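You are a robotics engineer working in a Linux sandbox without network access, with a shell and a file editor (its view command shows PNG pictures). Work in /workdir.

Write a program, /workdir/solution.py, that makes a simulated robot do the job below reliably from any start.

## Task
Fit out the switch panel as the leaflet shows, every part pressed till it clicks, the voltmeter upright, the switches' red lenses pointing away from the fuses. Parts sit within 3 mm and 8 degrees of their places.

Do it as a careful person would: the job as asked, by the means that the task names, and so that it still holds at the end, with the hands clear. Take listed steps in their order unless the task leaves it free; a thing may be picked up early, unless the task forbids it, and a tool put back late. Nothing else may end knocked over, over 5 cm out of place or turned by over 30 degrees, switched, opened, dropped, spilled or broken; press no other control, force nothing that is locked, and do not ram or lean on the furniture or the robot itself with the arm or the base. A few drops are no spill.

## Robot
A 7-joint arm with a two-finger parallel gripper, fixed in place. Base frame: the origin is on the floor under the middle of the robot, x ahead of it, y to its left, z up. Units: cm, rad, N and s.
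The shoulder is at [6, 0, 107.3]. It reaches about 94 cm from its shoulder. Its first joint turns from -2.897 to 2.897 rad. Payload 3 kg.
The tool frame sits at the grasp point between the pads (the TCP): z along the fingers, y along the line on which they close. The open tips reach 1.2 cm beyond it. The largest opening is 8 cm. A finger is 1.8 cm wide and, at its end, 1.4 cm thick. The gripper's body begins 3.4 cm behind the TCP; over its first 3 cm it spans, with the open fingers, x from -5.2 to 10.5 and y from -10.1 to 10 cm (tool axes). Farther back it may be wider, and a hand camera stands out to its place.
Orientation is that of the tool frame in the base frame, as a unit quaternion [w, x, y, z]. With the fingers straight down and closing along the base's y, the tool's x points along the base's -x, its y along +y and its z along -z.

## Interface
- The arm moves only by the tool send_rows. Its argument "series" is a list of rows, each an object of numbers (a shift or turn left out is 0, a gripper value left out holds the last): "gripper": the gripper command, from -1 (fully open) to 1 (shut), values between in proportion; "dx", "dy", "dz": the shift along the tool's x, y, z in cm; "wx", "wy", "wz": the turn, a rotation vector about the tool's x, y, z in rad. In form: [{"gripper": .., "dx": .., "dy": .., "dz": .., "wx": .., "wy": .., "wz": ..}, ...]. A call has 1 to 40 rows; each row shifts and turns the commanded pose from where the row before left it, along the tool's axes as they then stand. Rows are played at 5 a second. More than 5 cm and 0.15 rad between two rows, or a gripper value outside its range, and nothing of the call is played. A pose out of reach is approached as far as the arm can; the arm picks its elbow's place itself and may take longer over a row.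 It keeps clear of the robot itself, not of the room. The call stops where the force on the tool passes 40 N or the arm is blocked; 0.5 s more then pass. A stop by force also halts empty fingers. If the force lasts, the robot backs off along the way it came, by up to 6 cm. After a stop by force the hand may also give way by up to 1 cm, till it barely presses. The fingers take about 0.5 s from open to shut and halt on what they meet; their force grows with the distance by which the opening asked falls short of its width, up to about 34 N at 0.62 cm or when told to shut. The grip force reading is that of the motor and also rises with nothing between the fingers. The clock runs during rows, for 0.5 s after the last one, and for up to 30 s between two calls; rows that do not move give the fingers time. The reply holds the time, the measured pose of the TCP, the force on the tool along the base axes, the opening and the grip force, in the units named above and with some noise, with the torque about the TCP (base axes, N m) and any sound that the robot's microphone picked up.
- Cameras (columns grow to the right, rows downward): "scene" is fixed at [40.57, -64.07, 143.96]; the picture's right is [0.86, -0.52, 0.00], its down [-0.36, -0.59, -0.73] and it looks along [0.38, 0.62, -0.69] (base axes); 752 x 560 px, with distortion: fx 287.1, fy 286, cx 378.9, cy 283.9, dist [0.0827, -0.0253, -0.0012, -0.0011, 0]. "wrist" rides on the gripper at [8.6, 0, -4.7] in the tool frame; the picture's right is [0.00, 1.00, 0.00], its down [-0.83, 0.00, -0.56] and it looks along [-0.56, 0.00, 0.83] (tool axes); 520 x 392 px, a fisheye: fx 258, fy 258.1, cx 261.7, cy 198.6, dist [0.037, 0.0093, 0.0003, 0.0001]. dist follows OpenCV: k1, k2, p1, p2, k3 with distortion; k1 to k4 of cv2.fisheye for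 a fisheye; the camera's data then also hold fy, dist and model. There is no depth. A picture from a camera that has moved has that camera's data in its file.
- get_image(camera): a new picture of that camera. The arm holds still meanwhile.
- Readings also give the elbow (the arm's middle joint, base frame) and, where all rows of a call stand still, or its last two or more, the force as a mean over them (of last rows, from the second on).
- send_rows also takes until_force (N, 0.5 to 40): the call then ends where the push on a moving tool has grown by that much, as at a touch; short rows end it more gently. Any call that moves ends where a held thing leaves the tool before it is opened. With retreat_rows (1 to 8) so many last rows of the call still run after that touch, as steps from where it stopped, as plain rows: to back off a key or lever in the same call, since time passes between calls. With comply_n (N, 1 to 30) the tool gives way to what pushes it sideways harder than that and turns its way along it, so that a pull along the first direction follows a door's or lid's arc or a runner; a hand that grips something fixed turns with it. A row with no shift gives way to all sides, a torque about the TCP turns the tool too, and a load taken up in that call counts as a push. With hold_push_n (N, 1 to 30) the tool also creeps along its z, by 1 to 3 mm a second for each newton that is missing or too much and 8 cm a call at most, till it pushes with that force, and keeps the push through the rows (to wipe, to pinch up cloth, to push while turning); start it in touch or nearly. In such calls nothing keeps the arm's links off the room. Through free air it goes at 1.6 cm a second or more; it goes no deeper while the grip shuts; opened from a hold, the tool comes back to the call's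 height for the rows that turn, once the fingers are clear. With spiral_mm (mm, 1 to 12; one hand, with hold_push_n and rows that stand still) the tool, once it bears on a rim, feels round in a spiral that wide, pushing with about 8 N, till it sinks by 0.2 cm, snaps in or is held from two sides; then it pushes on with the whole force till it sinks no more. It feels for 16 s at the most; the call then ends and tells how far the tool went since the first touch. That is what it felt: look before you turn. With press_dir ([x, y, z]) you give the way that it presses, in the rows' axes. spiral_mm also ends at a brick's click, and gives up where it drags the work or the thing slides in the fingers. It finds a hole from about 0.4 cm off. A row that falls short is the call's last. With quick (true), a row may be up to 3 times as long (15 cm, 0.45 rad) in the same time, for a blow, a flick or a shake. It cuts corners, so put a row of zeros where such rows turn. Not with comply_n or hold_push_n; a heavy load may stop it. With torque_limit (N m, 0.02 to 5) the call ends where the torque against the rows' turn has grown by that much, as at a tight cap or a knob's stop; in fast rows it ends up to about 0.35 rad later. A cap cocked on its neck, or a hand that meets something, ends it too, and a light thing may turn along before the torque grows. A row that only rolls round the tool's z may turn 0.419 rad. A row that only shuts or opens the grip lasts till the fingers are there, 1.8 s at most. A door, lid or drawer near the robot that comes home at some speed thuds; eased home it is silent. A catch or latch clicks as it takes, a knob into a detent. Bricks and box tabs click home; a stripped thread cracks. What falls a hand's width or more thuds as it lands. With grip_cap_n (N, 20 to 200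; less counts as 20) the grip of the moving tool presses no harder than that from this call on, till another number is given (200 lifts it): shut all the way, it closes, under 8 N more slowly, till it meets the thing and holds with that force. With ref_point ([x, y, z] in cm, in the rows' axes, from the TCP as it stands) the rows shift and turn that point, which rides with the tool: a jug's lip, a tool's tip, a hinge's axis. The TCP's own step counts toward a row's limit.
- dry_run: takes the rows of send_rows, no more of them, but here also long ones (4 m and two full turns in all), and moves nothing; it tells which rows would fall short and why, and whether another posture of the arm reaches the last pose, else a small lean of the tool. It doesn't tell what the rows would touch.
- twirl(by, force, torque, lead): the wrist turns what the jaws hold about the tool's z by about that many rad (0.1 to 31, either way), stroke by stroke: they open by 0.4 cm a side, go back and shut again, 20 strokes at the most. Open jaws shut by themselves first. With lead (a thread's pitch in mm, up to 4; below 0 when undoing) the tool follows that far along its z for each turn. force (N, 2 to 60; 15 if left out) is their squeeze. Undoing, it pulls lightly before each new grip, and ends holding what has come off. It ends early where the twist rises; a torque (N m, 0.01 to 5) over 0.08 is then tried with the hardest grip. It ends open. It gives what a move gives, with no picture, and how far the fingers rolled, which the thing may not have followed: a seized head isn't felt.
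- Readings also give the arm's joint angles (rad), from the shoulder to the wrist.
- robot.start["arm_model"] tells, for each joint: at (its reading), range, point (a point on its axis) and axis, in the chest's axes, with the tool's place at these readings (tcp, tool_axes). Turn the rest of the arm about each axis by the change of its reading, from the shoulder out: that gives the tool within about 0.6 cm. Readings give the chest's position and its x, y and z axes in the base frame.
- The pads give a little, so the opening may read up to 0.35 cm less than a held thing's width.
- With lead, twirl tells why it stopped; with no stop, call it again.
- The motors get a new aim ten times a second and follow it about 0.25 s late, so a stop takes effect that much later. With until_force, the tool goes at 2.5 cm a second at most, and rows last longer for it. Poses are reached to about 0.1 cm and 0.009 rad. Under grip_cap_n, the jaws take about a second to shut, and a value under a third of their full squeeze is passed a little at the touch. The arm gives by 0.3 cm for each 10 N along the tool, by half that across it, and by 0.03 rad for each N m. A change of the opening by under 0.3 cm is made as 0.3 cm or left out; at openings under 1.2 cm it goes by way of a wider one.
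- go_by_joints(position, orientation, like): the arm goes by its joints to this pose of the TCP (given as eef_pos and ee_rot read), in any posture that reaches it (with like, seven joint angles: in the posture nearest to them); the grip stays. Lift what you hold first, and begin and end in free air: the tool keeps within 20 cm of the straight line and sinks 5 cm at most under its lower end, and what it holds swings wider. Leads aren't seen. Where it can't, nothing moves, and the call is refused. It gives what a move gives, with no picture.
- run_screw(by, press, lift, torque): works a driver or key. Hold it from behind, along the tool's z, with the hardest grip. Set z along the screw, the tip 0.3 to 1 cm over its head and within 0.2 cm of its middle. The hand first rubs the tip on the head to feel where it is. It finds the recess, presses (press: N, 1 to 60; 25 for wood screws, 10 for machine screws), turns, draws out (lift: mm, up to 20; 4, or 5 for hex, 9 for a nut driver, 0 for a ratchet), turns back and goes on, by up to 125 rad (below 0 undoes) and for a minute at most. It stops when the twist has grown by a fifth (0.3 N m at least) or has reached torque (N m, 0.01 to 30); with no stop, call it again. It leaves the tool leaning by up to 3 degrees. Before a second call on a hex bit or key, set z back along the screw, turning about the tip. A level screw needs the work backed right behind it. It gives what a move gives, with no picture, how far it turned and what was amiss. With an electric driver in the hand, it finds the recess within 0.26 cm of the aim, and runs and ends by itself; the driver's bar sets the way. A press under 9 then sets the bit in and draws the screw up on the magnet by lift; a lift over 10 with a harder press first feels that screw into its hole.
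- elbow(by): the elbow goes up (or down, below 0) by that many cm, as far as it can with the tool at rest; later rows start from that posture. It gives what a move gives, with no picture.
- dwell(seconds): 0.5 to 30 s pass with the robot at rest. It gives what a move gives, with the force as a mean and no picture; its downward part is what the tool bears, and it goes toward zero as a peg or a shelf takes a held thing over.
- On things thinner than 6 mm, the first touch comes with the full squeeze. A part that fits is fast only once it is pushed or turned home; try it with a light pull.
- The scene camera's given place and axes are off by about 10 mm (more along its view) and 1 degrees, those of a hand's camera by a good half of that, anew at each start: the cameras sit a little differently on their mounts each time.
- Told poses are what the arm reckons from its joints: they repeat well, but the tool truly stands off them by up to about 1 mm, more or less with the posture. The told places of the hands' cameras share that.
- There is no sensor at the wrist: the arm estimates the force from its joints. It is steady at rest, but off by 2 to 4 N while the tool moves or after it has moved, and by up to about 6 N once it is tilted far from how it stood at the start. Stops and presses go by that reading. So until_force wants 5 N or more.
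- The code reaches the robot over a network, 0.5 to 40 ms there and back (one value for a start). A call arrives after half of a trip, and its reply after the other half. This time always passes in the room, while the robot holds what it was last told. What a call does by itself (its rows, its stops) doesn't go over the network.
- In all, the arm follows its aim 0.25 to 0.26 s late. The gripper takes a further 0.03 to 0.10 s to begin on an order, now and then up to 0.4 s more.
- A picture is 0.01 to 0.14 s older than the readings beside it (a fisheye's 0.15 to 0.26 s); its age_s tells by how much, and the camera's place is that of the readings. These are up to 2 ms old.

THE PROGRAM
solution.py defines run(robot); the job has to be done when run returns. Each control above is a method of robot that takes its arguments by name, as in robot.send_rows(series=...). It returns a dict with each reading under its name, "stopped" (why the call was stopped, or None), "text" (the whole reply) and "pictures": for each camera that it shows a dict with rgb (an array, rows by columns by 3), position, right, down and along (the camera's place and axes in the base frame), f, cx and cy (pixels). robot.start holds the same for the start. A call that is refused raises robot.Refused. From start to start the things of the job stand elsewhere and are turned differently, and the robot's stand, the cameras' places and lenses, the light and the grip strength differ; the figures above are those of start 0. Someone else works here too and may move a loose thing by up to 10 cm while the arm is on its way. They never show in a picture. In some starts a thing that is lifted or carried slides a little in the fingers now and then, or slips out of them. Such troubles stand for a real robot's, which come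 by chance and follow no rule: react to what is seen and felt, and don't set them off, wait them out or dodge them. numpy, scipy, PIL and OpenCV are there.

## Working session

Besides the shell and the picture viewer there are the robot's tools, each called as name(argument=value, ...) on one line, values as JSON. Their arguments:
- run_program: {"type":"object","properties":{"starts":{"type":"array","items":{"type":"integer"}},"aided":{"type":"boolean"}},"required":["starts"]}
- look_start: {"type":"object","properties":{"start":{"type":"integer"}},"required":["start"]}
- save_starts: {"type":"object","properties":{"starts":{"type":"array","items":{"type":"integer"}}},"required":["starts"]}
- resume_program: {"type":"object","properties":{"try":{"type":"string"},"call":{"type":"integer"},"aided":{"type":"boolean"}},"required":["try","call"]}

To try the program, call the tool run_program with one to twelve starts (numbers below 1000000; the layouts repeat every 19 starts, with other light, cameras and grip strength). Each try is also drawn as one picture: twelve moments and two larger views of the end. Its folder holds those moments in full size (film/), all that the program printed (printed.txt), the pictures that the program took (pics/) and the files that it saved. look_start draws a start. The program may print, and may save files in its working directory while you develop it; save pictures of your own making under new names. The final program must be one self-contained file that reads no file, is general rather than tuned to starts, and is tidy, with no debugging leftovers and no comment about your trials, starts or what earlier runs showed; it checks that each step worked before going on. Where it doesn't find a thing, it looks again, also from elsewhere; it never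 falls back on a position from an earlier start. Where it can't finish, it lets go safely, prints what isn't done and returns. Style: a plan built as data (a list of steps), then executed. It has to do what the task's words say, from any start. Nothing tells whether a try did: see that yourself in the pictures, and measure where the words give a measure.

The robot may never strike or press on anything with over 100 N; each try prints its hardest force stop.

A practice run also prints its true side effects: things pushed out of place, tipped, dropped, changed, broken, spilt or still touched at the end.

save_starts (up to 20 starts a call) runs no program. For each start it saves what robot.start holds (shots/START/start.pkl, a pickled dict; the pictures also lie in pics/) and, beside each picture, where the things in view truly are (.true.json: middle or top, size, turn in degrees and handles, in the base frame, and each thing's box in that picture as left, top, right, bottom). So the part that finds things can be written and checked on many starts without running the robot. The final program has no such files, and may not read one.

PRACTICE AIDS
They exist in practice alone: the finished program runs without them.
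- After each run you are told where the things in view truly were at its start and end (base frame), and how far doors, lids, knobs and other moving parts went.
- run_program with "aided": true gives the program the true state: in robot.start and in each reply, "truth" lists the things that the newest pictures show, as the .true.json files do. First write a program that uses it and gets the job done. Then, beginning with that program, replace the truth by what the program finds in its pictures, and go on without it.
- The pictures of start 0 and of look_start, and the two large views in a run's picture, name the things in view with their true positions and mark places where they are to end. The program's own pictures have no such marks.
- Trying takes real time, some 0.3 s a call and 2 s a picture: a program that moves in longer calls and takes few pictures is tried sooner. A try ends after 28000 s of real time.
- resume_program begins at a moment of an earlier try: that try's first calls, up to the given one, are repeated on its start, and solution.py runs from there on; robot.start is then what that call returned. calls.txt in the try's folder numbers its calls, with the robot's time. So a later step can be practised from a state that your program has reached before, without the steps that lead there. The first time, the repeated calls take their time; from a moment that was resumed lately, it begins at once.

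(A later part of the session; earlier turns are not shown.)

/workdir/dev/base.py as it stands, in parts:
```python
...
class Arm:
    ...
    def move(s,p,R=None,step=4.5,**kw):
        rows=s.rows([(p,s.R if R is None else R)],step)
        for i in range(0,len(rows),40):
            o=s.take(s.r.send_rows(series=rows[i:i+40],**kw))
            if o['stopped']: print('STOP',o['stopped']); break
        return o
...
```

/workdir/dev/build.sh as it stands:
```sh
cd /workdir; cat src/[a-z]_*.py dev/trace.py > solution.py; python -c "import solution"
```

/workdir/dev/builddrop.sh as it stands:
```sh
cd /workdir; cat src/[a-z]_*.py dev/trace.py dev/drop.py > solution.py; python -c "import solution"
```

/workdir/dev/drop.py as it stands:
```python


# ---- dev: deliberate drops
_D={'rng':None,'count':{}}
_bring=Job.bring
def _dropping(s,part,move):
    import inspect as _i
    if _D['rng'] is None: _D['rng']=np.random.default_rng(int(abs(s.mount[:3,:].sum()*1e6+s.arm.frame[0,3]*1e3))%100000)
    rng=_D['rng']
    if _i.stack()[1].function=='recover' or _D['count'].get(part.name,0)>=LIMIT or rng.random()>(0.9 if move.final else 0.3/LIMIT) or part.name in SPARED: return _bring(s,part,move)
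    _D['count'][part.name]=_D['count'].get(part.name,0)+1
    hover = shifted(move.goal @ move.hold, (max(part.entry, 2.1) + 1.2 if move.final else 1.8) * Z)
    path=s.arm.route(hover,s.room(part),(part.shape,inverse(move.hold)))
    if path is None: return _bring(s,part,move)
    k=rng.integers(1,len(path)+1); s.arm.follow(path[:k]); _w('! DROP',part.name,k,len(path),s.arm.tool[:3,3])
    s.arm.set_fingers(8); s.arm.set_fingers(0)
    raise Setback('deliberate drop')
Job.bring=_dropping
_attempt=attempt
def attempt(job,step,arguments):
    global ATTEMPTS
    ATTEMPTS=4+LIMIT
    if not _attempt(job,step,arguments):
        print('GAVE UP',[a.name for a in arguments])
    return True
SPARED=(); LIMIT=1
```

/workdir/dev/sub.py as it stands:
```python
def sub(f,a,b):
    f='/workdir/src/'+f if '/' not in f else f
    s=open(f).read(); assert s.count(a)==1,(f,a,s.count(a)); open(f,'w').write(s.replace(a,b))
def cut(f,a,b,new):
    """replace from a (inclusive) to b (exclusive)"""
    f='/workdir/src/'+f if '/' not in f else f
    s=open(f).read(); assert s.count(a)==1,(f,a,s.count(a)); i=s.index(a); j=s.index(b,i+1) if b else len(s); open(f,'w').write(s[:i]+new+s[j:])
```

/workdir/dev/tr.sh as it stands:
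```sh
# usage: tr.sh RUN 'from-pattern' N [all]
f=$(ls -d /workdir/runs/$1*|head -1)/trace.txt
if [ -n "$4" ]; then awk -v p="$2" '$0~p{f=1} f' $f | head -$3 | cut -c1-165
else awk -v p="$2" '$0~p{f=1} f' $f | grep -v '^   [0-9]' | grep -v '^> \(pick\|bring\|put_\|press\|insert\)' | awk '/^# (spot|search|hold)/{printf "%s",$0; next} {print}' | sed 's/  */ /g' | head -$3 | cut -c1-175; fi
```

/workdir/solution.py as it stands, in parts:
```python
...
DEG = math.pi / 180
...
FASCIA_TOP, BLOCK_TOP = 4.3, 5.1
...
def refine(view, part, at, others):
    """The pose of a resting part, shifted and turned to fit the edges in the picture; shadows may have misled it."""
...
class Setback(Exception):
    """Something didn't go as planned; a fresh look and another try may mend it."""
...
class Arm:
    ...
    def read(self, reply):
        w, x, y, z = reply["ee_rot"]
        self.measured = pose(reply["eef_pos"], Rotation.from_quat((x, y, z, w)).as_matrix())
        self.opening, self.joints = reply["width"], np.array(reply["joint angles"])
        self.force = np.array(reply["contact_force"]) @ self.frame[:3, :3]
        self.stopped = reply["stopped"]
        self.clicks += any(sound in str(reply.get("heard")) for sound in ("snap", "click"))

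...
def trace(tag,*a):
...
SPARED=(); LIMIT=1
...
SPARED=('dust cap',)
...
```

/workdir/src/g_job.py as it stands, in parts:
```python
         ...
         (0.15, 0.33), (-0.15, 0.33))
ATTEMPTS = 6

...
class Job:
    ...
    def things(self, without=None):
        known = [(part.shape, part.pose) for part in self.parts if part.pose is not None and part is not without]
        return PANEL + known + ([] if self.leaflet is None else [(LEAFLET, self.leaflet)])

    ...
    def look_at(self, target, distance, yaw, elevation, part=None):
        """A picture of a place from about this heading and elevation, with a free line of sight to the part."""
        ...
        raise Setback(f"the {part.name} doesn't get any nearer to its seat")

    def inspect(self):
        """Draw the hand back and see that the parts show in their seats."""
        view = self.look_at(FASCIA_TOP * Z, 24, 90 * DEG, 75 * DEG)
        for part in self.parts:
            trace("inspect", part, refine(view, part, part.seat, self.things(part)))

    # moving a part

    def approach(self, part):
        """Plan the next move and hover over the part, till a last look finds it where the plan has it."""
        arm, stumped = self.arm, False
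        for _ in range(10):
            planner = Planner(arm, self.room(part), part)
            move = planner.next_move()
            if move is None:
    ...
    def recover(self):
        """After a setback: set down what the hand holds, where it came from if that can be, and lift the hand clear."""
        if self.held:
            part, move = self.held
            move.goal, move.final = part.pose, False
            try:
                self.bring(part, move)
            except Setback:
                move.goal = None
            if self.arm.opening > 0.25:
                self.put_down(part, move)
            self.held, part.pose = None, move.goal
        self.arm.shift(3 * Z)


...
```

```bash
cd /workdir && sh dev/tr.sh 046 'approach fuse cover' 60 | grep -v 'dry\|inspect' | head -50
```

```text
> approach fuse cover
# plan fuse cover final w2.72 o4.12 rough False merit 4.1 pick [-188. 0. 0.] place [-0. 0. 0.] at [ 3.2 -3.4 4.3] hold [0. 0. 2.3]
# spot fuse cover [sup 0.8 col 0.78 edge 0.63 exp 1.00] [ -0. -17.96 1.24] yaw 172.0 true-est [ 0.2 0.12 -0.04] tyaw 172 tilt 0
! DROP fuse cover 16 26 [ 2.06 -8.86 9.89]
! Setback: deliberate drop.
> recover
> find fuse cover
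# search fuse cover [ 10.21 -11.69 1.24] yaw 32.8 true-est [-0.26 0.2 0.16] tyaw 32 tilt 171
# space fuse cover 
 [sup 1.1 col 1.12 edge 0.86 exp 1.00] [ 9.69 -11.47 1.24] yaw 32.8 true-est [ 0.26 -0.02 0.16] tyaw 32 tilt 171
> approach fuse cover
# plan fuse cover stage w2.72 o4.12 rough False merit 2.3 pick [-147. -10. 0.] place [-180. -10. 0.] at [ 26. -11. 0.] hold [-4.8 0. 2. ]
# spot fuse cover [sup 1.0 col 0.99 edge 0.84 exp 1.00] [ 9.76 -11.87 1.24] yaw 32.8 true-est [0.19 0.38 0.16] tyaw 32 tilt 171
! DROP fuse cover 5 7 [ 18.14 -11.6 5.28]
! Setback: deliberate drop.
> recover
> find fuse cover
# search fuse cover [22.84 -7.86 1.24] yaw 9.5 true-est [ 0.13 -0.09 0.16] tyaw 9 tilt 90
# space fuse cover 
 [sup 1.0 col 1.00 edge 0.85 exp 1.00] [23. -7.77 1.24] yaw 9.5 true-est [-0.03 -0.18 0.16] tyaw 9 tilt 90
> approach fuse cover
# plan fuse cover final w2.72 o4.12 rough False merit 4.2 pick [10. 0. 0.] place [0. 0. 0.] at [ 3.2 -3.4 4.3] hold [0. 0. 2.3]
# spot fuse cover [sup 0.5 col 0.47 edge 0.32 exp 1.00] [22.99 -7.92 1.24] yaw 8.7 true-est [-0.02 -0.03 0.16] tyaw 9 tilt 90
# spot fuse cover [sup 1.0 col 0.99 edge 0.84 exp 1.00] [22.98 -7.92 1.24] yaw 9.5 true-est [-0.01 -0.03 0.16] tyaw 9 tilt 90
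! Setback: the fuse cover lies on another side.
> recover
> approach fuse cover
# plan fuse cover stage w2.48 o3.88 rough False merit 0.5 pick [ 9. 35. 0.] place [ 90. -55. -0.] at [24.76 -8. 5.85] hold [-5.1 1. 1.24]
# spot fuse cover [sup 0.4 col 0.39 edge 0.24 exp 1.00] [19.5 -8.6 1.36] yaw 12.8 true-est [3.47 0.65 0.04] tyaw 9 tilt 90
# spot fuse cover [sup 1.0 col 0.98 edge 0.83 exp 1.00] [22.97 -7.93 1.36] yaw 9.5 true-est [-0. -0.02 0.04] tyaw 9 tilt 90
> approach fuse cover
# plan fuse cover stage w2.72 o4.12 rough False merit 3.3 pick [ 0. -50. 0.] place [-225. 40. 0.] at [26. -8. 0.] hold [0. 0. 2.65]
> approach fuse cover
# plan fuse cover final w2.72 o4.12 rough False merit 4.2 pick [-225. 0. 0.] place [0. 0. 0.] at [ 3.2 -3.4 4.3] hold [0. 0. 2.3]
# spot fuse cover [sup 1.2 col 1.25 edge 1.10 exp 1.00] [25.79 -8.02 1.24] yaw 135.2 true-est [ 0.22 0. -0.04] tyaw 135 tilt 0
! DROP fuse cover 12 21 [12.72 -5.24 10. ]
! Setback: deliberate drop.
> recover
> find fuse cover
# search fuse cover [15.75 -7.36 1.24] yaw 44.7 true-est [0.07 0.05 0.16] tyaw 44 tilt 90
# space fuse cover 
 [sup 1.2 col 1.17 edge 1.00 exp 1.00] [15.7 -7.21 1.24] yaw 44.7 true-est [ 0.12 -0.1 0.16] tyaw 44 tilt 90
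> approach fuse cover
# plan fuse cover final w2.72 o4.12 rough False merit 2.6 pick [45. 0. 0.] place [0. 0. 0.] at [ 3.2 -3.4 4.3] hold [0. 0. 3.2]
# spot fuse cover [sup 1.2 col 1.18 edge 1.03 exp 1.00] [15.82 -7.22 1.24] yaw 44.0 true-est [ 0. -0.09 0.16] tyaw 44 tilt 90
! Setback: the fuse cover lies on another side.
> recover
> approach fuse cover
# plan fuse cover stage w2.48 o3.88 rough False merit 2.6 pick [ 44. -45. -0.] place [-225. 45. -0.] at [25.12 -7.88 5.85] hold [5.1 0.25 1.24]
# spot fuse cover [sup 1.2 col 1.23 edge 1.08 exp 1.00] [15.6 -7.31 1.36] yaw 44.7 true-est [0.15 0.07 0.04] tyaw 44 tilt 90
```

```bash
cd /workdir && cat > /tmp/e.py <<'EOF'
exec(open('/workdir/dev/sub.py').read())
cut('g_job.py','    def inspect(self):','    # moving a part','''    def inspect(self):
        """Draw the hand back and see that the parts show in their seats, where others don't cover them."""
        doubtful = self.parts
        for yaw in (90, 40, 140):
            view = self.look_at(FASCIA_TOP * Z, 24, yaw * DEG, 75 * DEG)
            sightings = {part: refine(view, part, part.seat, self.things(part)) for part in doubtful}
            trace("inspect", *(f"{part.name} c{seen.colour:.2f} e{seen.edges:.2f};" for part, seen in sightings.items() if seen.exposed > 0.5))
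            doubtful = [part for part, seen in sightings.items() if seen.exposed > 0.5 and not seen.credible]
            if not doubtful:
                return
        raise Setback(f"the {doubtful[0].name} doesn't show in its seat")

''')
sub('g_job.py','''            except Setback:
                move.goal = None''','''            except (Setback, self.arm.robot.Refused):
                move.goal = None''')
sub('g_job.py','ATTEMPTS = 6','ATTEMPTS = 8')
EOF
python /tmp/e.py
cat > dev/final.sh <<'EOF'
cd /workdir; cat src/[a-z]_*.py | grep -v '^ *trace(.*)$' > solution.py; python -c "import solution"; grep -c trace solution.py; wc -l solution.py; md5sum solution.py
EOF
sh dev/build.sh
```

```text
(no output)
```

run_program(starts=[15,17,18,3], aided=true)

```text
start 15: the program ran to its end; ended at 957 s after 728 calls; force stops 0; side effects: none; picture: runs/047_start15/film.png
truly, at the start (base frame, cm): battery voltmeter middle [82.7, 9.0, 75.4], turned 34.0 degrees; round charger middle [65.9, 12.7, 75.7], turned 36.0 degrees; yellow rocker switch middle [84.7, -29.2, 75.2], turned 27.0 degrees; green rocker switch middle [53.4, -11.4, 75.2], turned -153.0 degrees; white rocker switch middle [61.0, -35.5, 75.2], turned -148.0 degrees; orange blade fuse middle [71.4, -34.8, 74.3], turned 55.0 degrees; red blade fuse middle [82.4, -22.4, 74.3], turned 131.0 degrees; blue blade fuse middle [53.7, 2.6, 74.3], turned 149.0 degrees; clear fuse cover middle [61.0, -18.0, 75.2], turned -87.0 degrees; black dust cap middle [57.0, 12.4, 75.0], turned -106.0 degrees; swivel spout middle [58.7, 27.5, 79.3], turned -90.0 degrees; red inlet valve middle [61.0, 33.0, 76.0], turned -90.0 degrees; yellow outlet valve middle [61.0, 38.0, 76.0],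 turned -90.0 degrees; black riser middle [72.0, 34.0, 76.6], turned -90.0 degrees
truly, at the end (base frame, cm): battery voltmeter middle [74.7, -1.6, 77.7], turned -90.0 degrees; yellow rocker switch middle [74.4, -7.2, 77.9], turned -90.0 degrees; green rocker switch middle [74.4, -11.2, 77.9], turned -90.0 degrees; white rocker switch middle [74.4, -15.2, 77.9], turned -90.0 degrees; orange blade fuse middle [68.6, -7.3, 79.4], turned -89.0 degrees; red blade fuse middle [68.6, -11.3, 79.5], turned -90.0 degrees; blue blade fuse middle [68.6, -15.3, 79.5], turned -90.0 degrees; clear fuse cover middle [68.6, -11.2, 79.6], turned 90.0 degrees; black dust cap middle [69.5, -1.6, 79.4], turned -107.0 degrees; switch panel fascia middle [72.0, -8.0, 78.2], turned -90.0 degrees; leaflet middle [102.2, -5.5, 87.3], turned -93.0 degrees; swivel spout middle [58.7, 27.5, 79.3], turned -90.0 degrees; walnut wedge middle [70.7, -47.5, 75.1], turned 0.0 degrees; walnut wedge middle [79.7, -47.5, 75.1], turned 0.0 degrees
Setback: the blue fuse doesn't enter its seat.
Setback: the fingers closed to 0.0 cm on the orange fuse.
Setback: the arm was stopped on its way (stopped in row 6: the held thing left the tool; the commanded pose is now the measured one).
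The panel is fitted out.
unfitted [] calls 728 cpu 55

start 17: the program ran to its end; ended at 888 s after 684 calls; force stops 0; side effects: none; picture: runs/047_start17/film.png
truly, at the start (base frame, cm): battery voltmeter middle [28.8, 56.3, 75.4], turned 1.0 degrees; round charger middle [36.4, 25.2, 75.7], turned 73.0 degrees; yellow rocker switch middle [69.2, 35.7, 75.2], turned -128.0 degrees; green rocker switch middle [76.5, 28.1, 75.2], turned 47.0 degrees; white rocker switch middle [49.5, 15.4, 75.2], turned -26.0 degrees; orange blade fuse middle [20.4, 46.4, 74.3], turned 111.0 degrees; red blade fuse middle [43.9, 21.2, 74.3], turned -43.0 degrees; blue blade fuse middle [45.3, 26.0, 74.3], turned 74.0 degrees; clear fuse cover middle [64.7, 16.5, 75.2], turned -97.0 degrees; black dust cap middle [27.4, 44.1, 75.0], turned 92.0 degrees; swivel spout middle [15.0, 53.9, 79.3], turned -45.0 degrees; red inlet valve middle [12.7, 59.4, 76.0], turned -45.0 degrees; yellow outlet valve middle [9.2, 62.9, 76.0], turned -45.0 degrees; black riser middle [19.8, 67.9, 76.6], turned -45.0 degrees
truly, at the end (base frame, cm): battery voltmeter middle [46.9, 44.6, 77.7], turned -45.0 degrees; yellow rocker switch middle [50.6, 40.4, 77.9], turned -45.0 degrees; green rocker switch middle [53.5, 37.6, 77.9], turned -45.0 degrees; white rocker switch middle [56.3, 34.7, 77.9], turned -45.0 degrees; orange blade fuse middle [46.5, 36.4, 79.5], turned -45.0 degrees; red blade fuse middle [49.4, 33.5, 79.4], turned -45.0 degrees; blue blade fuse middle [52.1, 30.7, 79.5], turned -45.0 degrees; clear fuse cover middle [49.3, 33.5, 79.6], turned 134.0 degrees; black dust cap middle [43.2, 41.0, 79.4], turned 127.0 degrees; switch panel fascia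 middle [49.5, 38.2, 78.2], turned -45.0 degrees; leaflet middle [68.7, 57.6, 87.3], turned -42.0 degrees; swivel spout middle [15.0, 53.9, 79.3], turned -45.0 degrees; walnut wedge middle [76.5, 9.3, 75.1], turned 45.0 degrees; walnut wedge middle [82.9, 15.7, 75.1], turned 45.0 degrees
Setback: the arm was stopped on its way (stopped in row 9: the held thing left the tool; the commanded pose is now the measured one).
Setback: the arm was stopped on its way (stopped in row 6: the held thing left the tool; the commanded pose is now the measured one).
The panel is fitted out.
unfitted [] calls 684 cpu 66

start 18: the program ran to its end; ended at 720 s after 544 calls; force stops 0; side effects: none; picture: runs/047_start18/film.png
truly, at the start (base frame, cm): battery voltmeter middle [37.7, 59.6, 75.4], turned 41.0 degrees; round charger middle [61.8, 50.8, 75.7], turned -73.0 degrees; yellow rocker switch middle [48.1, 27.1, 75.2], turned -9.0 degrees; green rocker switch middle [61.6, 16.7, 75.2], turned 63.0 degrees; white rocker switch middle [56.6, 21.5, 75.2], turned 150.0 degrees; orange blade fuse middle [71.7, 42.7, 74.3], turned -143.0 degrees; red blade fuse middle [52.6, 62.2, 74.3], turned -72.0 degrees; blue blade fuse middle [27.3, 41.3, 74.3], turned -73.0 degrees; clear fuse cover middle [66.8, 29.7, 75.2], turned 41.0 degrees; black dust cap middle [36.7, 31.0, 75.0], turned 122.0 degrees; switch panel fascia middle [53.0, 41.7, 78.2], turned -45.0 degrees
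truly, at the end (base frame, cm): battery voltmeter middle [50.4, 48.2, 77.7], turned -45.0 degrees; yellow rocker switch middle [54.2, 44.0, 77.9], turned -45.0 degrees; green rocker switch middle [57.0, 41.1, 77.9], turned -45.0 degrees; white rocker switch middle [59.8, 38.3, 77.9], turned -45.0 degrees; orange blade fuse middle [50.1, 39.9, 79.4], turned -45.0 degrees; red blade fuse middle [52.9, 37.1, 79.5], turned -45.0 degrees; blue blade fuse middle [55.7, 34.2, 79.5], turned -45.0 degrees; clear fuse cover middle [52.9, 37.1, 79.6], turned -45.0 degrees; black dust cap middle [46.8, 44.5, 79.4], turned 123.0 degrees; switch panel fascia middle [53.0, 41.7, 78.2], turned -45.0 degrees; leaflet middle [72.0, 61.5, 87.3], turned -43.0 degrees; swivel spout middle [18.5, 57.4, 79.3], turned -45.0 degrees; walnut wedge middle [80.0, 12.9, 75.1], turned 45.0 degrees; walnut wedge middle [86.4, 19.3, 75.1], turned 45.0 degrees
The panel is fitted out.
unfitted [] calls 544 cpu 48

start 3: the program ran to its end; ended at 1005 s after 752 calls; force stops 0; side effects: none; picture: runs/047_start3/film.png
truly, at the start (base frame, cm): battery voltmeter middle [84.5, 13.4, 75.4], turned -137.0 degrees; round charger middle [89.5, 20.2, 75.7], turned 96.0 degrees; yellow rocker switch middle [59.9, -22.7, 75.2], turned -16.0 degrees; green rocker switch middle [77.6, -18.0, 75.2], turned -90.0 degrees; white rocker switch middle [72.3, -26.3, 75.2], turned -17.0 degrees; orange blade fuse middle [60.8, 20.1, 74.3], turned -39.0 degrees; red blade fuse middle [52.4, 13.8, 74.3], turned 70.0 degrees; blue blade fuse middle [83.0, -11.6, 74.3], turned -83.0 degrees; clear fuse cover middle [58.3, -10.2, 75.2], turned 107.0 degrees; black dust cap middle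 [69.9, 16.4, 75.0], turned 92.0 degrees; swivel spout middle [58.7, 32.5, 79.3], turned -90.0 degrees
truly, at the end (base frame, cm): battery voltmeter middle [74.7, 3.4, 77.7], turned -90.0 degrees; yellow rocker switch middle [74.4, -2.2, 77.9], turned -90.0 degrees; green rocker switch middle [74.4, -6.2, 77.9], turned -90.0 degrees; white rocker switch middle [74.4, -10.2, 77.9], turned -90.0 degrees; orange blade fuse middle [68.7, -2.2, 79.5], turned -90.0 degrees; red blade fuse middle [68.7, -6.2, 79.5], turned -90.0 degrees; blue blade fuse middle [68.6, -10.1, 79.5], turned -89.0 degrees; clear fuse cover middle [68.6, -6.2, 79.6], turned 90.0 degrees; black dust cap middle [69.5, 3.4, 79.4], turned 93.0 degrees; switch panel fascia middle [72.0, -3.0, 78.2], turned -90.0 degrees; leaflet middle [101.5, -8.7, 87.3], turned -86.0 degrees; swivel spout middle [58.7, 32.5, 79.3], turned -90.0 degrees; walnut wedge middle [70.7, -42.5, 75.1], turned 0.0 degrees; walnut wedge middle [79.7, -42.5, 75.1], turned 0.0 degrees
Setback: the red fuse doesn't click.
The panel is fitted out.
unfitted [] calls 752 cpu 86
```

```bash
cd /workdir && for s in 15 17 3; do echo "== $s"; grep -v '^   [0-9]' runs/047_start$s/trace.txt | awk '/^# (spot|search|hold|space)/{printf "%s",$0; next} {print}' | sed 's/  */ /g' | grep -v '^> \(bring\|put_\)' | grep -B7 -A4 '^! Setback' | cut -c1-230; grep inspect runs/047_start$s/trace.txt; done
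```

```text
== 15
# poke 0 -0.33 [0. 0.38 0.07] [ 0.01 0. -0.01] [ 0.1 0.3 14.4]
# poke 0.30 0 [0.31 0.05 0.05] [ 0.01 0. -0.01] [-0.8 -0.6 13.6]
# poke -0.30 0 [-0.31 -0. 0.04] [ 0.03 0. -0.01] [ 0.7 -0.1 14. ]
# poke 0.15 -0.33 [0.13 0.31 0.06] [-0.01 0.05 -0.06] [-0.8 1.1 14.4]
# poke -0.15 -0.33 [-0.21 0.39 0. ] [ 0.01 0.03 -0.05] [-0.1 1.8 14.2]
# poke 0.15 0.33 [ 0.2 -0.33 -0.03] [-0.01 0.05 -0.03] [ 1.4 0.7 13.9]
# poke -0.15 0.33 [-0.11 -0.31 -0.07] [ 0.01 0.03 -0.02] [-0. 0.9 14.3]
! Setback: the blue fuse doesn't enter its seat.
> recover
> approach blue fuse
# plan blue fuse final w1.82 o3.22 rough False merit 1.9 pick [-46. -50. -0.] place [-90. 37. -0.] at [ 7.2 -3.4 4.82] hold [0. 1.3 1.91]
# spot blue fuse [sup 2.6 col 0.90 edge 0.83 exp 1.00] [ 27.85 -15.93 0.24] yaw 44.9 true-est [-0.07 0.09 0.06] tyaw 45 tilt 87
--
# poked [ 0.02 -0.03 -0.5 ] [-0.6 0.2 12.9]
> press_home red fuse
> approach orange fuse
# plan orange fuse stage w1.82 o3.22 rough False merit 4.8 pick [54. 0. -0.] place [-45. 0. -0.] at [ 27.32 -15.32 0.2 ] hold [0. 1.04 1.9 ]
# spot orange fuse [sup 3.1 col 0.89 edge 0.85 exp 1.00] [26.85 -0.59 0.24] yaw 145.0 true-est [-0.18 0.04 0.06] tyaw 145 tilt 87
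> pick orange fuse
# skim 0.13 0.06
! Setback: the fingers closed to 0.0 cm on the orange fuse.
> recover
> find orange fuse
# search orange fuse [19.54 -3.09 0.24] yaw 146.3 true-est [-0.17 0.04 0.06] tyaw 146 tilt 87
# space orange fuse [sup 2.8 col 0.87 edge 0.81 exp 1.00] [19.51 -3.07 0.24] yaw 145.5 true-est [-0.14 0.02 0.06] tyaw 146 tilt 87
--
# felt 0.00 -0.01 [-0.05 0.01] 1
# pushed -0.01 1
> press_home dust cap
> approach fuse cover
# plan fuse cover stage w2.72 o4.12 rough False merit 3.0 pick [4. 0. 0.] place [0. 0. 0.] at [ 26. -15. 0.] hold [ 4.8 -0. 1.5]
# spot fuse cover [sup 0.8 col 0.79 edge 0.64 exp 0.95] [ 9.97 -11.07 1.24] yaw 3.2 true-est [-0.1 0.12 -0.04] tyaw 3 tilt 0
> pick fuse cover
! Setback: the arm was stopped on its way (stopped in row 6: the held thing left the tool; the commanded pose is now the measured one).
> recover
> find fuse cover
# search fuse cover [ 24.14 -14.96 1.24] yaw 176.8 true-est [-0.26 0.11 -0.04] tyaw -3 tilt 0
# space fuse cover [sup 1.0 col 0.97 edge 0.77 exp 1.00] [ 24.09 -14.88 1.24] yaw 176.8 true-est [-0.21 0.03 -0.04] tyaw -3 tilt 0
# inspect voltmeter c0.96 e0.93; white switch c0.75 e0.88; green switch c0.76 e0.95; yellow switch c0.84 e0.82; dust cap c0.85 e0.81; fuse cover c0.57 e0.91;
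== 17
# plan white switch stage w4.34 o5.74 rough False merit 1.5 pick [19. 30. 0.] place [-45. -55. 0.] at [ 22. -16. -0.04] hold [ 0.85 -0. 2.77]
# spot white switch [sup 12.8 col 0.57 edge 0.78 exp 1.00] [ 16.18 -16.08 1.2 ] yaw 22.5 true-est [-0.12 -0.08 -0. ] tyaw 19 tilt 85
> pick white switch
> approach white switch
# plan white switch final w4.34 o5.74 rough False merit 4.0 pick [-45. 0. 0.] place [0. 0. 0.] at [7.2 2.4 1.9] hold [0. 0. 3.83]
# spot white switch [sup 15.9 col 0.82 edge 0.91 exp 1.00] [ 21.98 -16.01 1.97] yaw -41.7 true-est [-0.11 -0. 0.03] tyaw -42 tilt 0
> pick white switch
! Setback: the arm was stopped on its way (stopped in row 9: the held thing left the tool; the commanded pose is now the measured one).
> recover
> find white switch
# search white switch [9.03 2.16 5.5 ] yaw -14.0 true-est [-0.11 -0.01 -0. ] tyaw -15 tilt 85
# space white switch [sup 14.6 col 0.93 edge 0.76 exp 1.00] [9. 2.26 5.5 ] yaw -14.9 true-est [-0.08 -0.1 -0. ] tyaw -15 tilt 85
--
# poke 0 0 [-0.01 0.02 0.11] [ 0.04 0.01 -0.35] [ 1.2 -1.77 14.4 ]
# poked [ 0.04 -0.04 -0.59] [-0.35 0.21 12. ]
> press_home orange fuse
> approach dust cap
# plan dust cap final w2.1 o3.50 rough False merit 4.3 pick [-195. 0. 0.] place [-195. 0. 0.] at [-6.4 -2.5 4.38] hold [0. 0. 2.55]
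# spot dust cap [sup 14.3 col 0.82 edge 0.91 exp 1.00] [-19.86 -11.43 1.05] yaw 0.1 true-est [ 0. -0.07 -0.05] tyaw 137 tilt 0
> pick dust cap
! Setback: the arm was stopped on its way (stopped in row 6: the held thing left the tool; the commanded pose is now the measured one).
> recover
> find dust cap
# search dust cap [-15.52 -8.94 1.05] yaw 10.0 true-est [-0.09 -0.15 -0.05] tyaw 175 tilt 0
# space dust cap [sup 13.4 col 0.82 edge 0.63 exp 1.00] [-15.52 -8.96 1.05] yaw -4.6 true-est [-0.1 -0.13 -0.05] tyaw 175 tilt 0
# inspect voltmeter c0.99 e0.78; white switch c0.89 e0.95; green switch c0.78 e0.86; yellow switch c0.91 e0.88; dust cap c0.61 e0.79; fuse cover c0.44 e1.00;
== 3
# hold red fuse [ 3.2 -3.38 9.2 ] yaw -0.3 true-est [-0.04 0.07 0. ] tyaw -0 tilt 2 
 [ 3.2 -3.36 9.26] yaw -0.3 true-est [-0.04 0.05 -0.06] tyaw -0 tilt 2 0.33 [ 0. -0.03 -0.05 0.22]
# poke 0 0 [ 0.04 -0.03 0. ] [-0.07 0.08 -0.13] [-0.2 0.7 13.3]
# poked [-0.11 0.13 -0.3 ] [-1.6 3.4 18.3]
> press_home red fuse
# touch False [ 0.06 -0.04 0.37] 0.00
# pressed [ 0.06 -0.04 0.37] 0
! Setback: the red fuse doesn't click.
> recover
> find red fuse
# search red fuse None# search red fuse [ 3.28 -0.42 4.54] yaw -11.0 true-est [-0.22 -0.1 0.46] tyaw -8 tilt 114
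# space red fuse [sup 3.0 col 0.85 edge 0.90 exp 1.00] [ 3.1 -0.46 5.03] yaw -10.0 true-est [-0.03 -0.05 -0.03] tyaw -8 tilt 114
# inspect voltmeter c0.98 e0.86; white switch c0.79 e0.88; green switch c0.82 e0.89; yellow switch c0.91 e0.88; dust cap c0.85 e0.70; fuse cover c0.49 e0.97;
```

View /workdir/runs/047_start15/film.png

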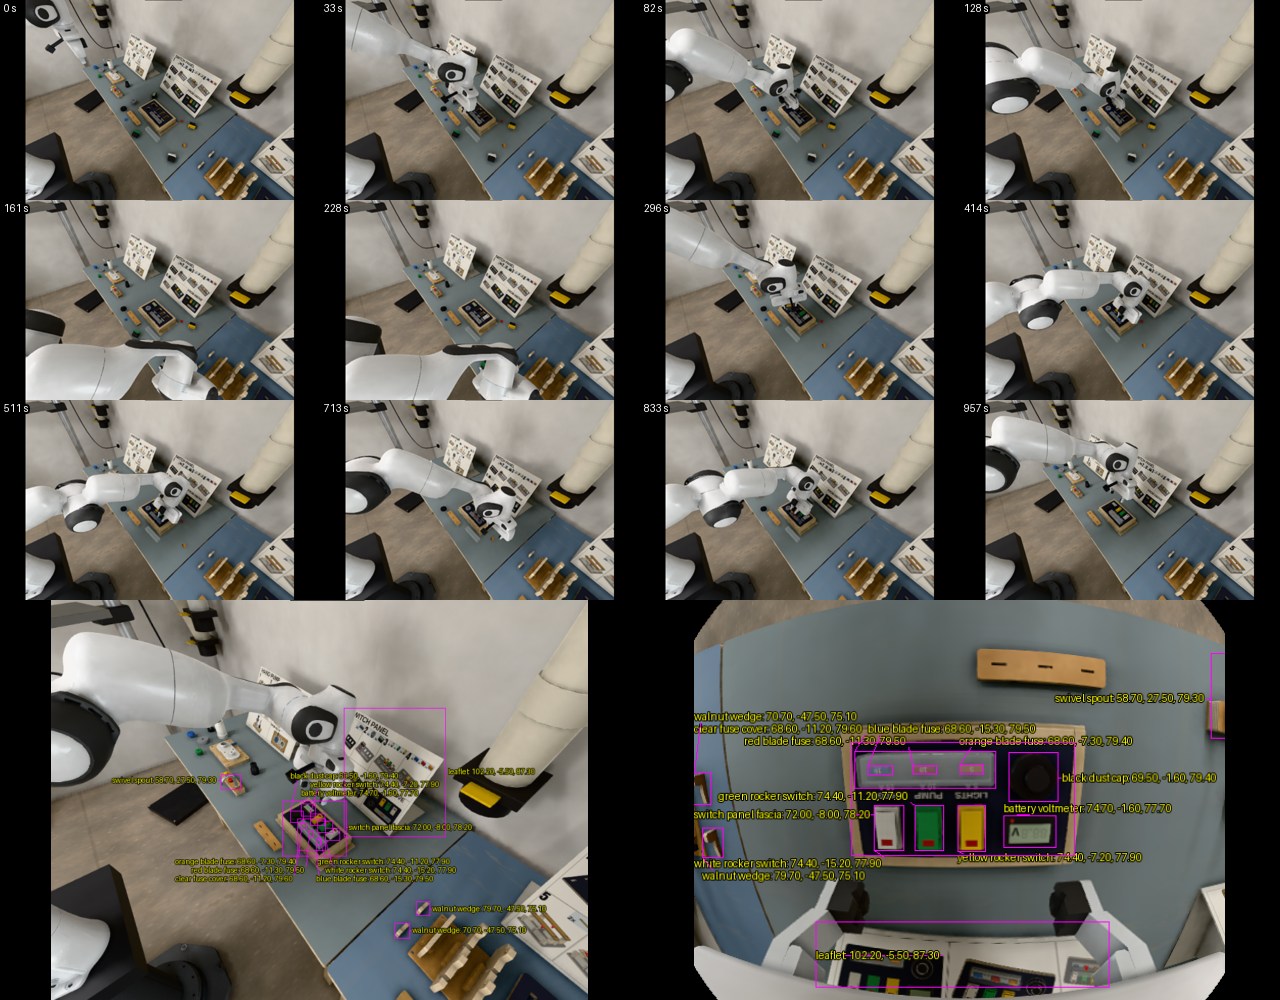

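```bash
cd /workdir && sh dev/tr.sh 047_start15 'approach blue fuse' 60 | grep -v dry | head -42 | cut -c1-190; echo; sh dev/tr.sh 047_start3 'approach red fuse' 200 all | awk '/insert red/{f=1} f' | head -40
```

```text
> approach blue fuse
# plan blue fuse stage w1.92 o3.32 rough True merit 3.9 pick [62. 0. -0.] place [-135. 0. -0.] at [ 27.32 -15.32 0.2 ] hold [0. 1.08 1.01]
# spot blue fuse [sup 3.1 col 0.91 edge 0.98 exp 1.00] [-10.58 -18.34 0.24] yaw -119.7 true-est [-0.14 0.07 0.06] tyaw 239 tilt 87
# skim 0.13 0.07
> approach blue fuse
# plan blue fuse final w1.82 o3.22 rough False merit 1.9 pick [-45. -50. -0.] place [-90. 37. -0.] at [ 7.2 -3.4 4.82] hold [-0. 1.3 1.91]
# spot blue fuse [sup 2.6 col 0.89 edge 0.92 exp 1.00] [ 27.95 -16.08 0.24] yaw 44.4 true-est [-0.07 0.14 0.06] tyaw 45 tilt 87
# skim 0.13 0.02
# hold blue fuse [ 7.1 -3.44 9.03] yaw 0.1 true-est [-0.12 0.08 -0.13] tyaw -1 tilt 1 
 [ 7.1 -3.44 8.93] yaw 0.1 true-est [-0.12 0.08 -0.03] tyaw -1 tilt 1 0.28 [-0. 0.01 0.09 -0.64]
# poke 0 0 [ 0.04 -0.04 0.12] [-0.03 -0.01 -0.04] [-2.1 -0.7 14.3]
# poke 0.15 0 [0.27 0.06 0.11] [ 0. 0. -0.01] [-0.1 -1.2 14.6]
# poke -0.15 0 [-0.2 -0.01 0.11] [ 0.01 -0.01 -0.03] [-0.9 -0.2 14.5]
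# poke 0 0.33 [-0.05 -0.33 0.09] [ 0.01 0.02 -0.01] [-0.7 -0.5 14.6]
# poke 0 -0.33 [0. 0.38 0.07] [ 0.01 0. -0.01] [ 0.1 0.3 14.4]
# poke 0.30 0 [0.31 0.05 0.05] [ 0.01 0. -0.01] [-0.8 -0.6 13.6]
# poke -0.30 0 [-0.31 -0. 0.04] [ 0.03 0. -0.01] [ 0.7 -0.1 14. ]
# poke 0.15 -0.33 [0.13 0.31 0.06] [-0.01 0.05 -0.06] [-0.8 1.1 14.4]
# poke -0.15 -0.33 [-0.21 0.39 0. ] [ 0.01 0.03 -0.05] [-0.1 1.8 14.2]
# poke 0.15 0.33 [ 0.2 -0.33 -0.03] [-0.01 0.05 -0.03] [ 1.4 0.7 13.9]
# poke -0.15 0.33 [-0.11 -0.31 -0.07] [ 0.01 0.03 -0.02] [-0. 0.9 14.3]
! Setback: the blue fuse doesn't enter its seat.
> recover
> approach blue fuse
# plan blue fuse final w1.82 o3.22 rough False merit 1.9 pick [-46. -50. -0.] place [-90. 37. -0.] at [ 7.2 -3.4 4.82] hold [0. 1.3 1.91]
# spot blue fuse [sup 2.6 col 0.90 edge 0.83 exp 1.00] [ 27.85 -15.93 0.24] yaw 44.9 true-est [-0.07 0.09 0.06] tyaw 45 tilt 87
# skim 0.13 -0.00
# hold blue fuse [ 7.19 -3.46 9.08] yaw 0.2 true-est [-0.12 0. -0.08] tyaw 0 tilt 1 
 [ 7.19 -3.47 9. ] yaw 0.2 true-est [-0.12 0.01 0. ] tyaw 0 tilt 1 0.28 [ 0. 0.01 0.08 -0.46]
# poke 0 0 [-0.04 -0.04 -0. ] [ 0.04 0. -0.29] [ 0. -0.2 14.5]
# poked [ 0.04 0. -0.51] [-0.1 -1. 13.6]
> approach red fuse
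# plan red fuse stage w1.92 o3.32 rough True merit 3.2 pick [-146. -10. -0.] place [-135. -10. -0.] at [ 27.32 -15.32 0.2 ] hold [0. 1.22 1.02]
# spot red fuse [sup 2.9 col 0.85 edge 0.85 exp 1.00] [14.31 10.42 0.24] yaw -139.7 true-est [-0.05 0.03 0.06] tyaw 221 tilt 87
# plan red fuse stage w1.92 o3.32 rough True merit 3.2 pick [-140. -10. -0.] place [ 45. -10. -0.] at [ 27.32 -15.32 0.2 ] hold [0. 1.22 1.02]
# spot red fuse [sup 2.9 col 0.85 edge 0.80 exp 1.00] [14.31 10.42 0.24] yaw -139.2 true-est [-0.05 0.03 0.06] tyaw 221 tilt 87
# skim 0.13 0.03
> approach red fuse
# plan red fuse final w1.82 o3.22 rough False merit 2.1 pick [-45. -50. -0.] place [-90. 37. -0.] at [ 3.2 -3.4 4.82] hold [-0. 1.3 1.91]
# spot red fuse [sup 2.3 col 0.74 edge 0.83 exp 1.00] [ 28.05 -15.97 0.24] yaw 44.6 true-est [-0.07 0.12 0.06] tyaw 45 tilt 87
# skim 0.13 0.02
# hold red fuse [ 3.15 -3.4 9.21] yaw -0.1 true-est [-0.08 0.03 -0.11] tyaw 0 tilt 1 

> insert red fuse
   473 t628 r2 [ 3.21 -2.11 10.13] F[ 0.9  2.  -2.1] w1.83  
   474 picture 42
# hold red fuse 
      [ 3.2  -3.38  9.2 ] yaw -0.3 true-est [-0.04  0.07  0.  ] tyaw -0 tilt 2 
      [ 3.2  -3.36  9.26] yaw -0.3 true-est [-0.04  0.05 -0.06] tyaw -0 tilt 2 0.33 [ 0.   -0.03 -0.05  0.22]
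   475 t630 r6 [ 3.23 -2.15  7.58] F[ 0.1  1.5 -1. ] w1.83  
   476 t632 r12 [ 3.24 -2.15  6.99] F[0.3 1.  0.9] w1.83  stopped in row 9: the force on the tool changed by as much as was aske
   477 t633 r7 [ 3.24 -2.15  6.99] F[0.3 1.1 0.6] w1.83  stopped in row 4: the force on the tool changed by as much as was aske
   478 t634 r3 [ 3.24 -2.14  6.96] F[-0.2 -0.6  6.3] w1.83  
   479 t636 r3 [ 3.21 -2.13  6.94] F[ 0.1  0.4 12. ] w1.83  
   480 t637 r3 [ 3.17 -2.09  6.88] F[ 0.6  0.6 12.4] w1.80  
   481 t638 r3 [ 3.17 -2.07  6.86] F[-0.2  0.7 13.3] w1.80  
# poke 0 0 [ 0.04 -0.03  0.  ] [-0.07  0.08 -0.13] [-0.2  0.7 13.3]
   482 t639 r3 [ 3.13 -2.07  6.79] F[ 0.   1.8 16. ] w1.80  
   483 t640 r3 [ 3.13 -2.07  6.77] F[-0.9  2.3 16.7] w1.80  
   484 t641 r3 [ 3.13 -2.02  6.69] F[-1.6  3.4 18.3] w1.80  
# poked [-0.11  0.13 -0.3 ] [-1.6  3.4 18.3]
   485 t642 r4 [ 3.14 -2.05  6.7 ] F[-1.   6.   7.4] w1.80  
   486 t644 r3 [ 3.16 -2.09  6.73] F[-0.7  6.1  3.3] w1.80  
   487 t645 r3 [ 3.17 -2.09  6.75] F[1.2 0.7 0.7] w2.70  
   488 t646 r3 [ 3.18 -2.29 11.  ] F[-0.2  1.4 -3.5] w2.70  
> press_home red fuse
   490 t655 r40 [ 3.22 -3.29 11.02] F[-0.7  1.4 -1.1] w2.70  
   491 t657 r5 [ 3.3  -3.43  9.3 ] F[-1.8  0.5  0.5] w2.70  
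   492 t658 r3 [ 3.28 -3.44  9.29] F[-1.9  0.5  0.6] w2.19  
   493 t661 r10 [ 3.28 -3.43  6.91] F[-0.9  0.3 -0.3] w2.19  
   494 t662 r3 [ 3.26 -3.44  6.99] F[-1.7  1.1 -0.3] w0.00  
# touch False [ 0.06 -0.04  0.37] 0.00
# pressed [ 0.06 -0.04  0.37] 0
   495 t664 r3 [ 3.26 -3.44  6.99] F[-1.7  1.1 -0.3] w2.19  
   496 t665 r3 [ 3.23 -3.39 11.  ] F[-0.5  0.4 -0.4] w2.19  
! Setback: the red fuse doesn't click.
> recover
   497 t666 r1 [ 3.25 -3.42 14.  ] F[0.3 1.7 0.3] w2.19  
> find red fuse
   499 t669 r15 [ 3.2  -4.11 19.68] F[ 0.2  1.9 -1.2] w2.19  
   500 t671 r3 [ 3.21 -4.12 19.66] F[-0.4  0.9 -0.7] w7.98  
   501 t672 r2 [ 3.21 -4.12 19.66] F[-0.4  1.  -0.8] w7.98  
   502 picture 43
```

```bash
cd /workdir && sh dev/builddrop.sh && cat >> solution.py <<'EOF'
LIMIT=3; SPARED=('white switch','green switch','yellow switch','blue fuse','red fuse','orange fuse')
EOF
python -c "import solution"
```

```text
(no output)
```

run_program(starts=[18,17,9,12], aided=true)

```text
start 18: the program ran to its end; ended at 3828 s after 2373 calls; force stops 4, the hardest at 54 N; side effects: none; picture: runs/048_start18/film.png
truly, at the start (base frame, cm): battery voltmeter middle [37.7, 59.6, 75.4], turned 41.0 degrees; round charger middle [61.8, 50.8, 75.7], turned -73.0 degrees; yellow rocker switch middle [48.1, 27.1, 75.2], turned -9.0 degrees; green rocker switch middle [61.6, 16.7, 75.2], turned 63.0 degrees; white rocker switch middle [56.6, 21.5, 75.2], turned 150.0 degrees; orange blade fuse middle [71.7, 42.7, 74.3], turned -143.0 degrees; red blade fuse middle [52.6, 62.2, 74.3], turned -72.0 degrees; blue blade fuse middle [27.3, 41.3, 74.3], turned -73.0 degrees; clear fuse cover middle [66.8, 29.7, 75.2], turned 41.0 degrees; black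 dust cap middle [36.7, 31.0, 75.0], turned 122.0 degrees; switch panel fascia middle [53.0, 41.7, 78.2], turned -45.0 degrees
truly, at the end (base frame, cm): 
Setback: deliberate drop.
Setback: deliberate drop.
Setback: deliberate drop.
Setback: deliberate drop.
Setback: the voltmeter is nowhere to be seen.
Setback: the voltmeter is nowhere to be seen.
Setback: the voltmeter is nowhere to be seen.
Setback: the voltmeter is nowhere to be seen.
Setback: the voltmeter is nowhere to be seen.
Setback: the voltmeter is nowhere to be seen.
GAVE UP ['voltmeter']
Setback: the arm fell short of its goal.
Setback: the fingers met something beside the blue fuse.
Setback: the fingers met something beside the red fuse.
Setback: the fingers met something beside the red fuse.
Setback: the fingers met something beside the red fuse.
Setback: the fingers met something beside the red fuse.
Setback: the fingers met something beside the red fuse.
Setback: the fingers met something beside the red fuse.
Setback: the fingers met something beside the red fuse.
GAVE UP ['red fuse']
Setback: deliberate drop.
Setback: the fingers met something over the dust cap.
Setback: deliberate drop.
Setback: deliberate drop.
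Setback: the fingers met something over the dust cap.
Setback: deliberate drop.
Setback: the fingers closed to 2.2 cm on the fuse cover.
Setback: the fingers closed to 2.2 cm on the fuse cover.
Setback: the fuse cover lies on another side.
Setback: the fuse cover lies on another side.
Setback: the arm was stopped on its way (stopped in row 28: the force on the tool passed its limit at 54 N (the readings are from after the stop); the commanded pose is now the measured one).
Setback: the arm was stopped on its way (stopped in row 3: the force on the tool passed its limit at 40 N (the readings are from after the stop); the commanded pose is now the measured one).
GAVE UP ['fuse cover']
Setback: the voltmeter doesn't show in its seat.
Setback: the voltmeter doesn't show in its seat.
Setback: the voltmeter doesn't show in its seat.
Setback: the voltmeter doesn't show in its seat.
Setback: the voltmeter doesn't show in its seat.
Setback: the voltmeter doesn't show in its seat.
Setback: the voltmeter doesn't show in its seat.
GAVE UP []
The panel is fitted out.
unfitted ['voltmeter', 'red fuse', 'fuse cover'] calls 2373 cpu 1366

start 17: the program ran to its end; ended at 2496 s after 1788 calls; force stops 0; side effects: none; picture: runs/048_start17/film.png
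truly, at the start (base frame, cm): battery voltmeter middle [28.8, 56.3, 75.4], turned 1.0 degrees; round charger middle [36.4, 25.2, 75.7], turned 73.0 degrees; yellow rocker switch middle [69.2, 35.7, 75.2], turned -128.0 degrees; green rocker switch middle [76.5, 28.1, 75.2], turned 47.0 degrees; white rocker switch middle [49.5, 15.4, 75.2], turned -26.0 degrees; orange blade fuse middle [20.4, 46.4, 74.3], turned 111.0 degrees; red blade fuse middle [43.9, 21.2, 74.3], turned -43.0 degrees; blue blade fuse middle [45.3, 26.0, 74.3], turned 74.0 degrees; clear fuse cover middle [64.7, 16.5, 75.2], turned -97.0 degrees; black dust cap middle [27.4, 44.1, 75.0], turned 92.0 degrees; swivel spout middle [15.0, 53.9, 79.3], turned -45.0 degrees; red inlet valve middle [12.7, 59.4, 76.0], turned -45.0 degrees; yellow outlet valve middle [9.2, 62.9, 76.0], turned -45.0 degrees; black riser middle [19.8, 67.9, 76.6], turned -45.0 degrees
truly, at the end (base frame, cm): battery voltmeter middle [42.5, 42.5, 78.5], turned 38.0 degrees; yellow rocker switch middle [47.1, 45.7, 78.6], turned 38.0 degrees; green rocker switch middle [50.3, 48.2, 80.0], turned 38.0 degrees; white rocker switch middle [53.4, 50.6, 78.6], turned 37.0 degrees; orange blade fuse middle [50.6, 41.1, 80.1], turned 39.0 degrees; red blade fuse middle [53.7, 43.5, 80.1], turned 38.0 degrees; blue blade fuse middle [56.9, 46.0, 80.1], turned 39.0 degrees; clear fuse cover middle [40.6, 48.6, 78.5], turned 141.0 degrees; black dust cap middle [45.6, 38.4, 80.1], turned -178.0 degrees; switch panel fascia middle [49.2, 44.3, 78.9], turned 38.0 degrees; leaflet middle [68.7, 57.6, 87.3], turned -42.0 degrees; swivel spout middle [15.0, 53.9, 79.3], turned -45.0 degrees
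Setback: deliberate drop.
Setback: deliberate drop.
Setback: deliberate drop.
Setback: deliberate drop.
Setback: deliberate drop.
Setback: deliberate drop.
Setback: the red fuse doesn't enter its seat.
Setback: deliberate drop.
Setback: deliberate drop.
Setback: the fingers met something over the dust cap.
Setback: the arm was stopped on its way (stopped in row 6: the held thing left the tool; the commanded pose is now the measured one).
Setback: the fingers met something over the dust cap.
Setback: the fingers met something over the dust cap.
Setback: the fingers met something over the dust cap.
GAVE UP ['dust cap']
Setback: deliberate drop.
Setback: deliberate drop.
Setback: the fingers closed to 1.0 cm on the fuse cover.
Setback: there is no way to take the fuse cover.
Setback: the fuse cover lies on another side.
Setback: the fuse cover lies on another side.
Setback: deliberate drop.
GAVE UP ['fuse cover']
Setback: the charger doesn't show in its seat.
Setback: the charger doesn't show in its seat.
Setback: the charger doesn't show in its seat.
Setback: the charger doesn't show in its seat.
Setback: the charger doesn't show in its seat.
Setback: the charger doesn't show in its seat.
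Setback: the charger doesn't show in its seat.
GAVE UP []
The panel is fitted out.
unfitted ['dust cap', 'fuse cover'] calls 1788 cpu 594

start 9: the program ran to its end; ended at 1629 s after 1219 calls; force stops 0; side effects: none; picture: runs/048_start9/film.png
truly, at the start (base frame, cm): battery voltmeter middle [67.6, 20.0, 75.4], turned -8.0 degrees; round charger middle [86.7, -11.3, 75.7], turned -152.0 degrees; yellow rocker switch middle [59.4, -15.7, 75.2], turned -76.0 degrees; green rocker switch middle [71.3, -34.0, 75.2], turned -30.0 degrees; white rocker switch middle [81.2, -27.6, 75.2], turned 151.0 degrees; orange blade fuse middle [66.6, -28.6, 74.3], turned -175.0 degrees; red blade fuse middle [56.6, -10.0, 74.3], turned -158.0 degrees; blue blade fuse middle [76.5, 14.1, 74.3], turned 78.0 degrees; clear fuse cover middle [60.7, -38.1, 75.2], turned 130.0 degrees; black dust cap middle [84.1, 2.6, 75.0], turned 55.0 degrees
truly, at the end (base frame, cm): battery voltmeter middle [74.7, -1.6, 77.7], turned -90.0 degrees; yellow rocker switch middle [74.4, -7.2, 77.9], turned -90.0 degrees; green rocker switch middle [74.4, -11.2, 77.9], turned -90.0 degrees; white rocker switch middle [74.4, -15.2, 77.9], turned -90.0 degrees; orange blade fuse middle [68.6, -7.2, 79.4], turned -89.0 degrees; red blade fuse middle [68.6, -11.1, 79.4], turned -91.0 degrees; blue blade fuse middle [68.6, -15.2, 79.4], turned -90.0 degrees; clear fuse cover middle [68.6, -11.2, 79.6], turned 90.0 degrees; black dust cap middle [69.5, -1.5, 79.5], turned -112.0 degrees; switch panel fascia middle [72.0, -8.0, 78.2], turned -90.0 degrees; leaflet middle [101.5, -3.4, 87.3], turned -91.0 degrees; swivel spout middle [58.7, 27.5, 79.3], turned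 -90.0 degrees; walnut wedge middle [70.7, -47.5, 75.1], turned 0.0 degrees; walnut wedge middle [79.7, -47.5, 75.1], turned 0.0 degrees
Setback: deliberate drop.
Setback: deliberate drop.
Setback: deliberate drop.
Setback: deliberate drop.
Setback: deliberate drop.
Setback: deliberate drop.
Setback: deliberate drop.
Setback: deliberate drop.
Setback: deliberate drop.
Setback: the fuse cover doesn't enter its seat.
Setback: deliberate drop.
Setback: deliberate drop.
The panel is fitted out.
unfitted [] calls 1219 cpu 237

start 12: the program ran to its end; ended at 1174 s after 920 calls; force stops 0; side effects: none; picture: runs/048_start12/film.png
truly, at the start (base frame, cm): battery voltmeter middle [34.5, 60.2, 75.4], turned -23.0 degrees; round charger middle [28.2, 67.6, 75.7], turned 106.0 degrees; yellow rocker switch middle [41.6, 19.9, 75.2], turned -109.0 degrees; green rocker switch middle [58.1, 45.7, 75.2], turned 133.0 degrees; white rocker switch middle [58.0, 26.0, 75.2], turned -128.0 degrees; orange blade fuse middle [55.5, 17.5, 74.3], turned -170.0 degrees; red blade fuse middle [25.8, 35.5, 74.3], turned 77.0 degrees; blue blade fuse middle [38.4, 67.7, 74.3], turned 148.0 degrees; clear fuse cover middle [44.7, 24.8, 75.2], turned -39.0 degrees; black dust cap middle [30.8, 30.6, 75.0], turned 2.0 degrees; swivel spout middle [11.5, 57.4, 79.3], turned -45.0 degrees; switch panel fascia middle [46.0, 41.7, 78.2], turned -45.0 degrees; red inlet valve middle [9.2, 62.9, 76.0], turned -45.0 degrees; black riser middle [16.3, 71.4, 76.6], turned -45.0 degrees
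truly, at the end (base frame, cm): battery voltmeter middle [43.4, 48.2, 77.7], turned -45.0 degrees; yellow rocker switch middle [47.1, 44.0, 77.9], turned -45.0 degrees; green rocker switch middle [50.0, 41.2, 77.9], turned -45.0 degrees; white rocker switch middle [52.8, 38.3, 77.9], turned -45.0 degrees; orange blade fuse middle [43.1, 39.9, 79.5], turned -45.0 degrees; red blade fuse middle [45.9, 37.0, 79.5], turned -45.0 degrees; blue blade fuse middle [48.7, 34.3, 79.5], turned -46.0 degrees; clear fuse cover middle [45.9, 37.1, 79.6], turned 135.0 degrees; black dust cap middle [39.7, 44.5, 79.4], turned -36.0 degrees; switch panel fascia middle [46.0, 41.7, 78.2], turned -45.0 degrees; leaflet middle [58.8, 66.9, 87.3], turned -48.0 degrees; swivel spout middle [11.5, 57.4, 79.3], turned -45.0 degrees; walnut wedge middle [73.0, 12.9, 75.1], turned 45.0 degrees; walnut wedge middle [79.3, 19.2, 75.1], turned 45.0 degrees
Setback: deliberate drop.
Setback: deliberate drop.
Setback: deliberate drop.
Setback: the arm was stopped on its way (stopped in row 18: the held thing left the tool; the commanded pose is now the measured one).
Setback: deliberate drop.
Setback: deliberate drop.
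Setback: deliberate drop.
Setback: deliberate drop.
Setback: the arm was stopped on its way (stopped in row 4: the held thing left the tool; the commanded pose is now the measured one).
Setback: deliberate drop.
The panel is fitted out.
unfitted [] calls 920 cpu 122
```

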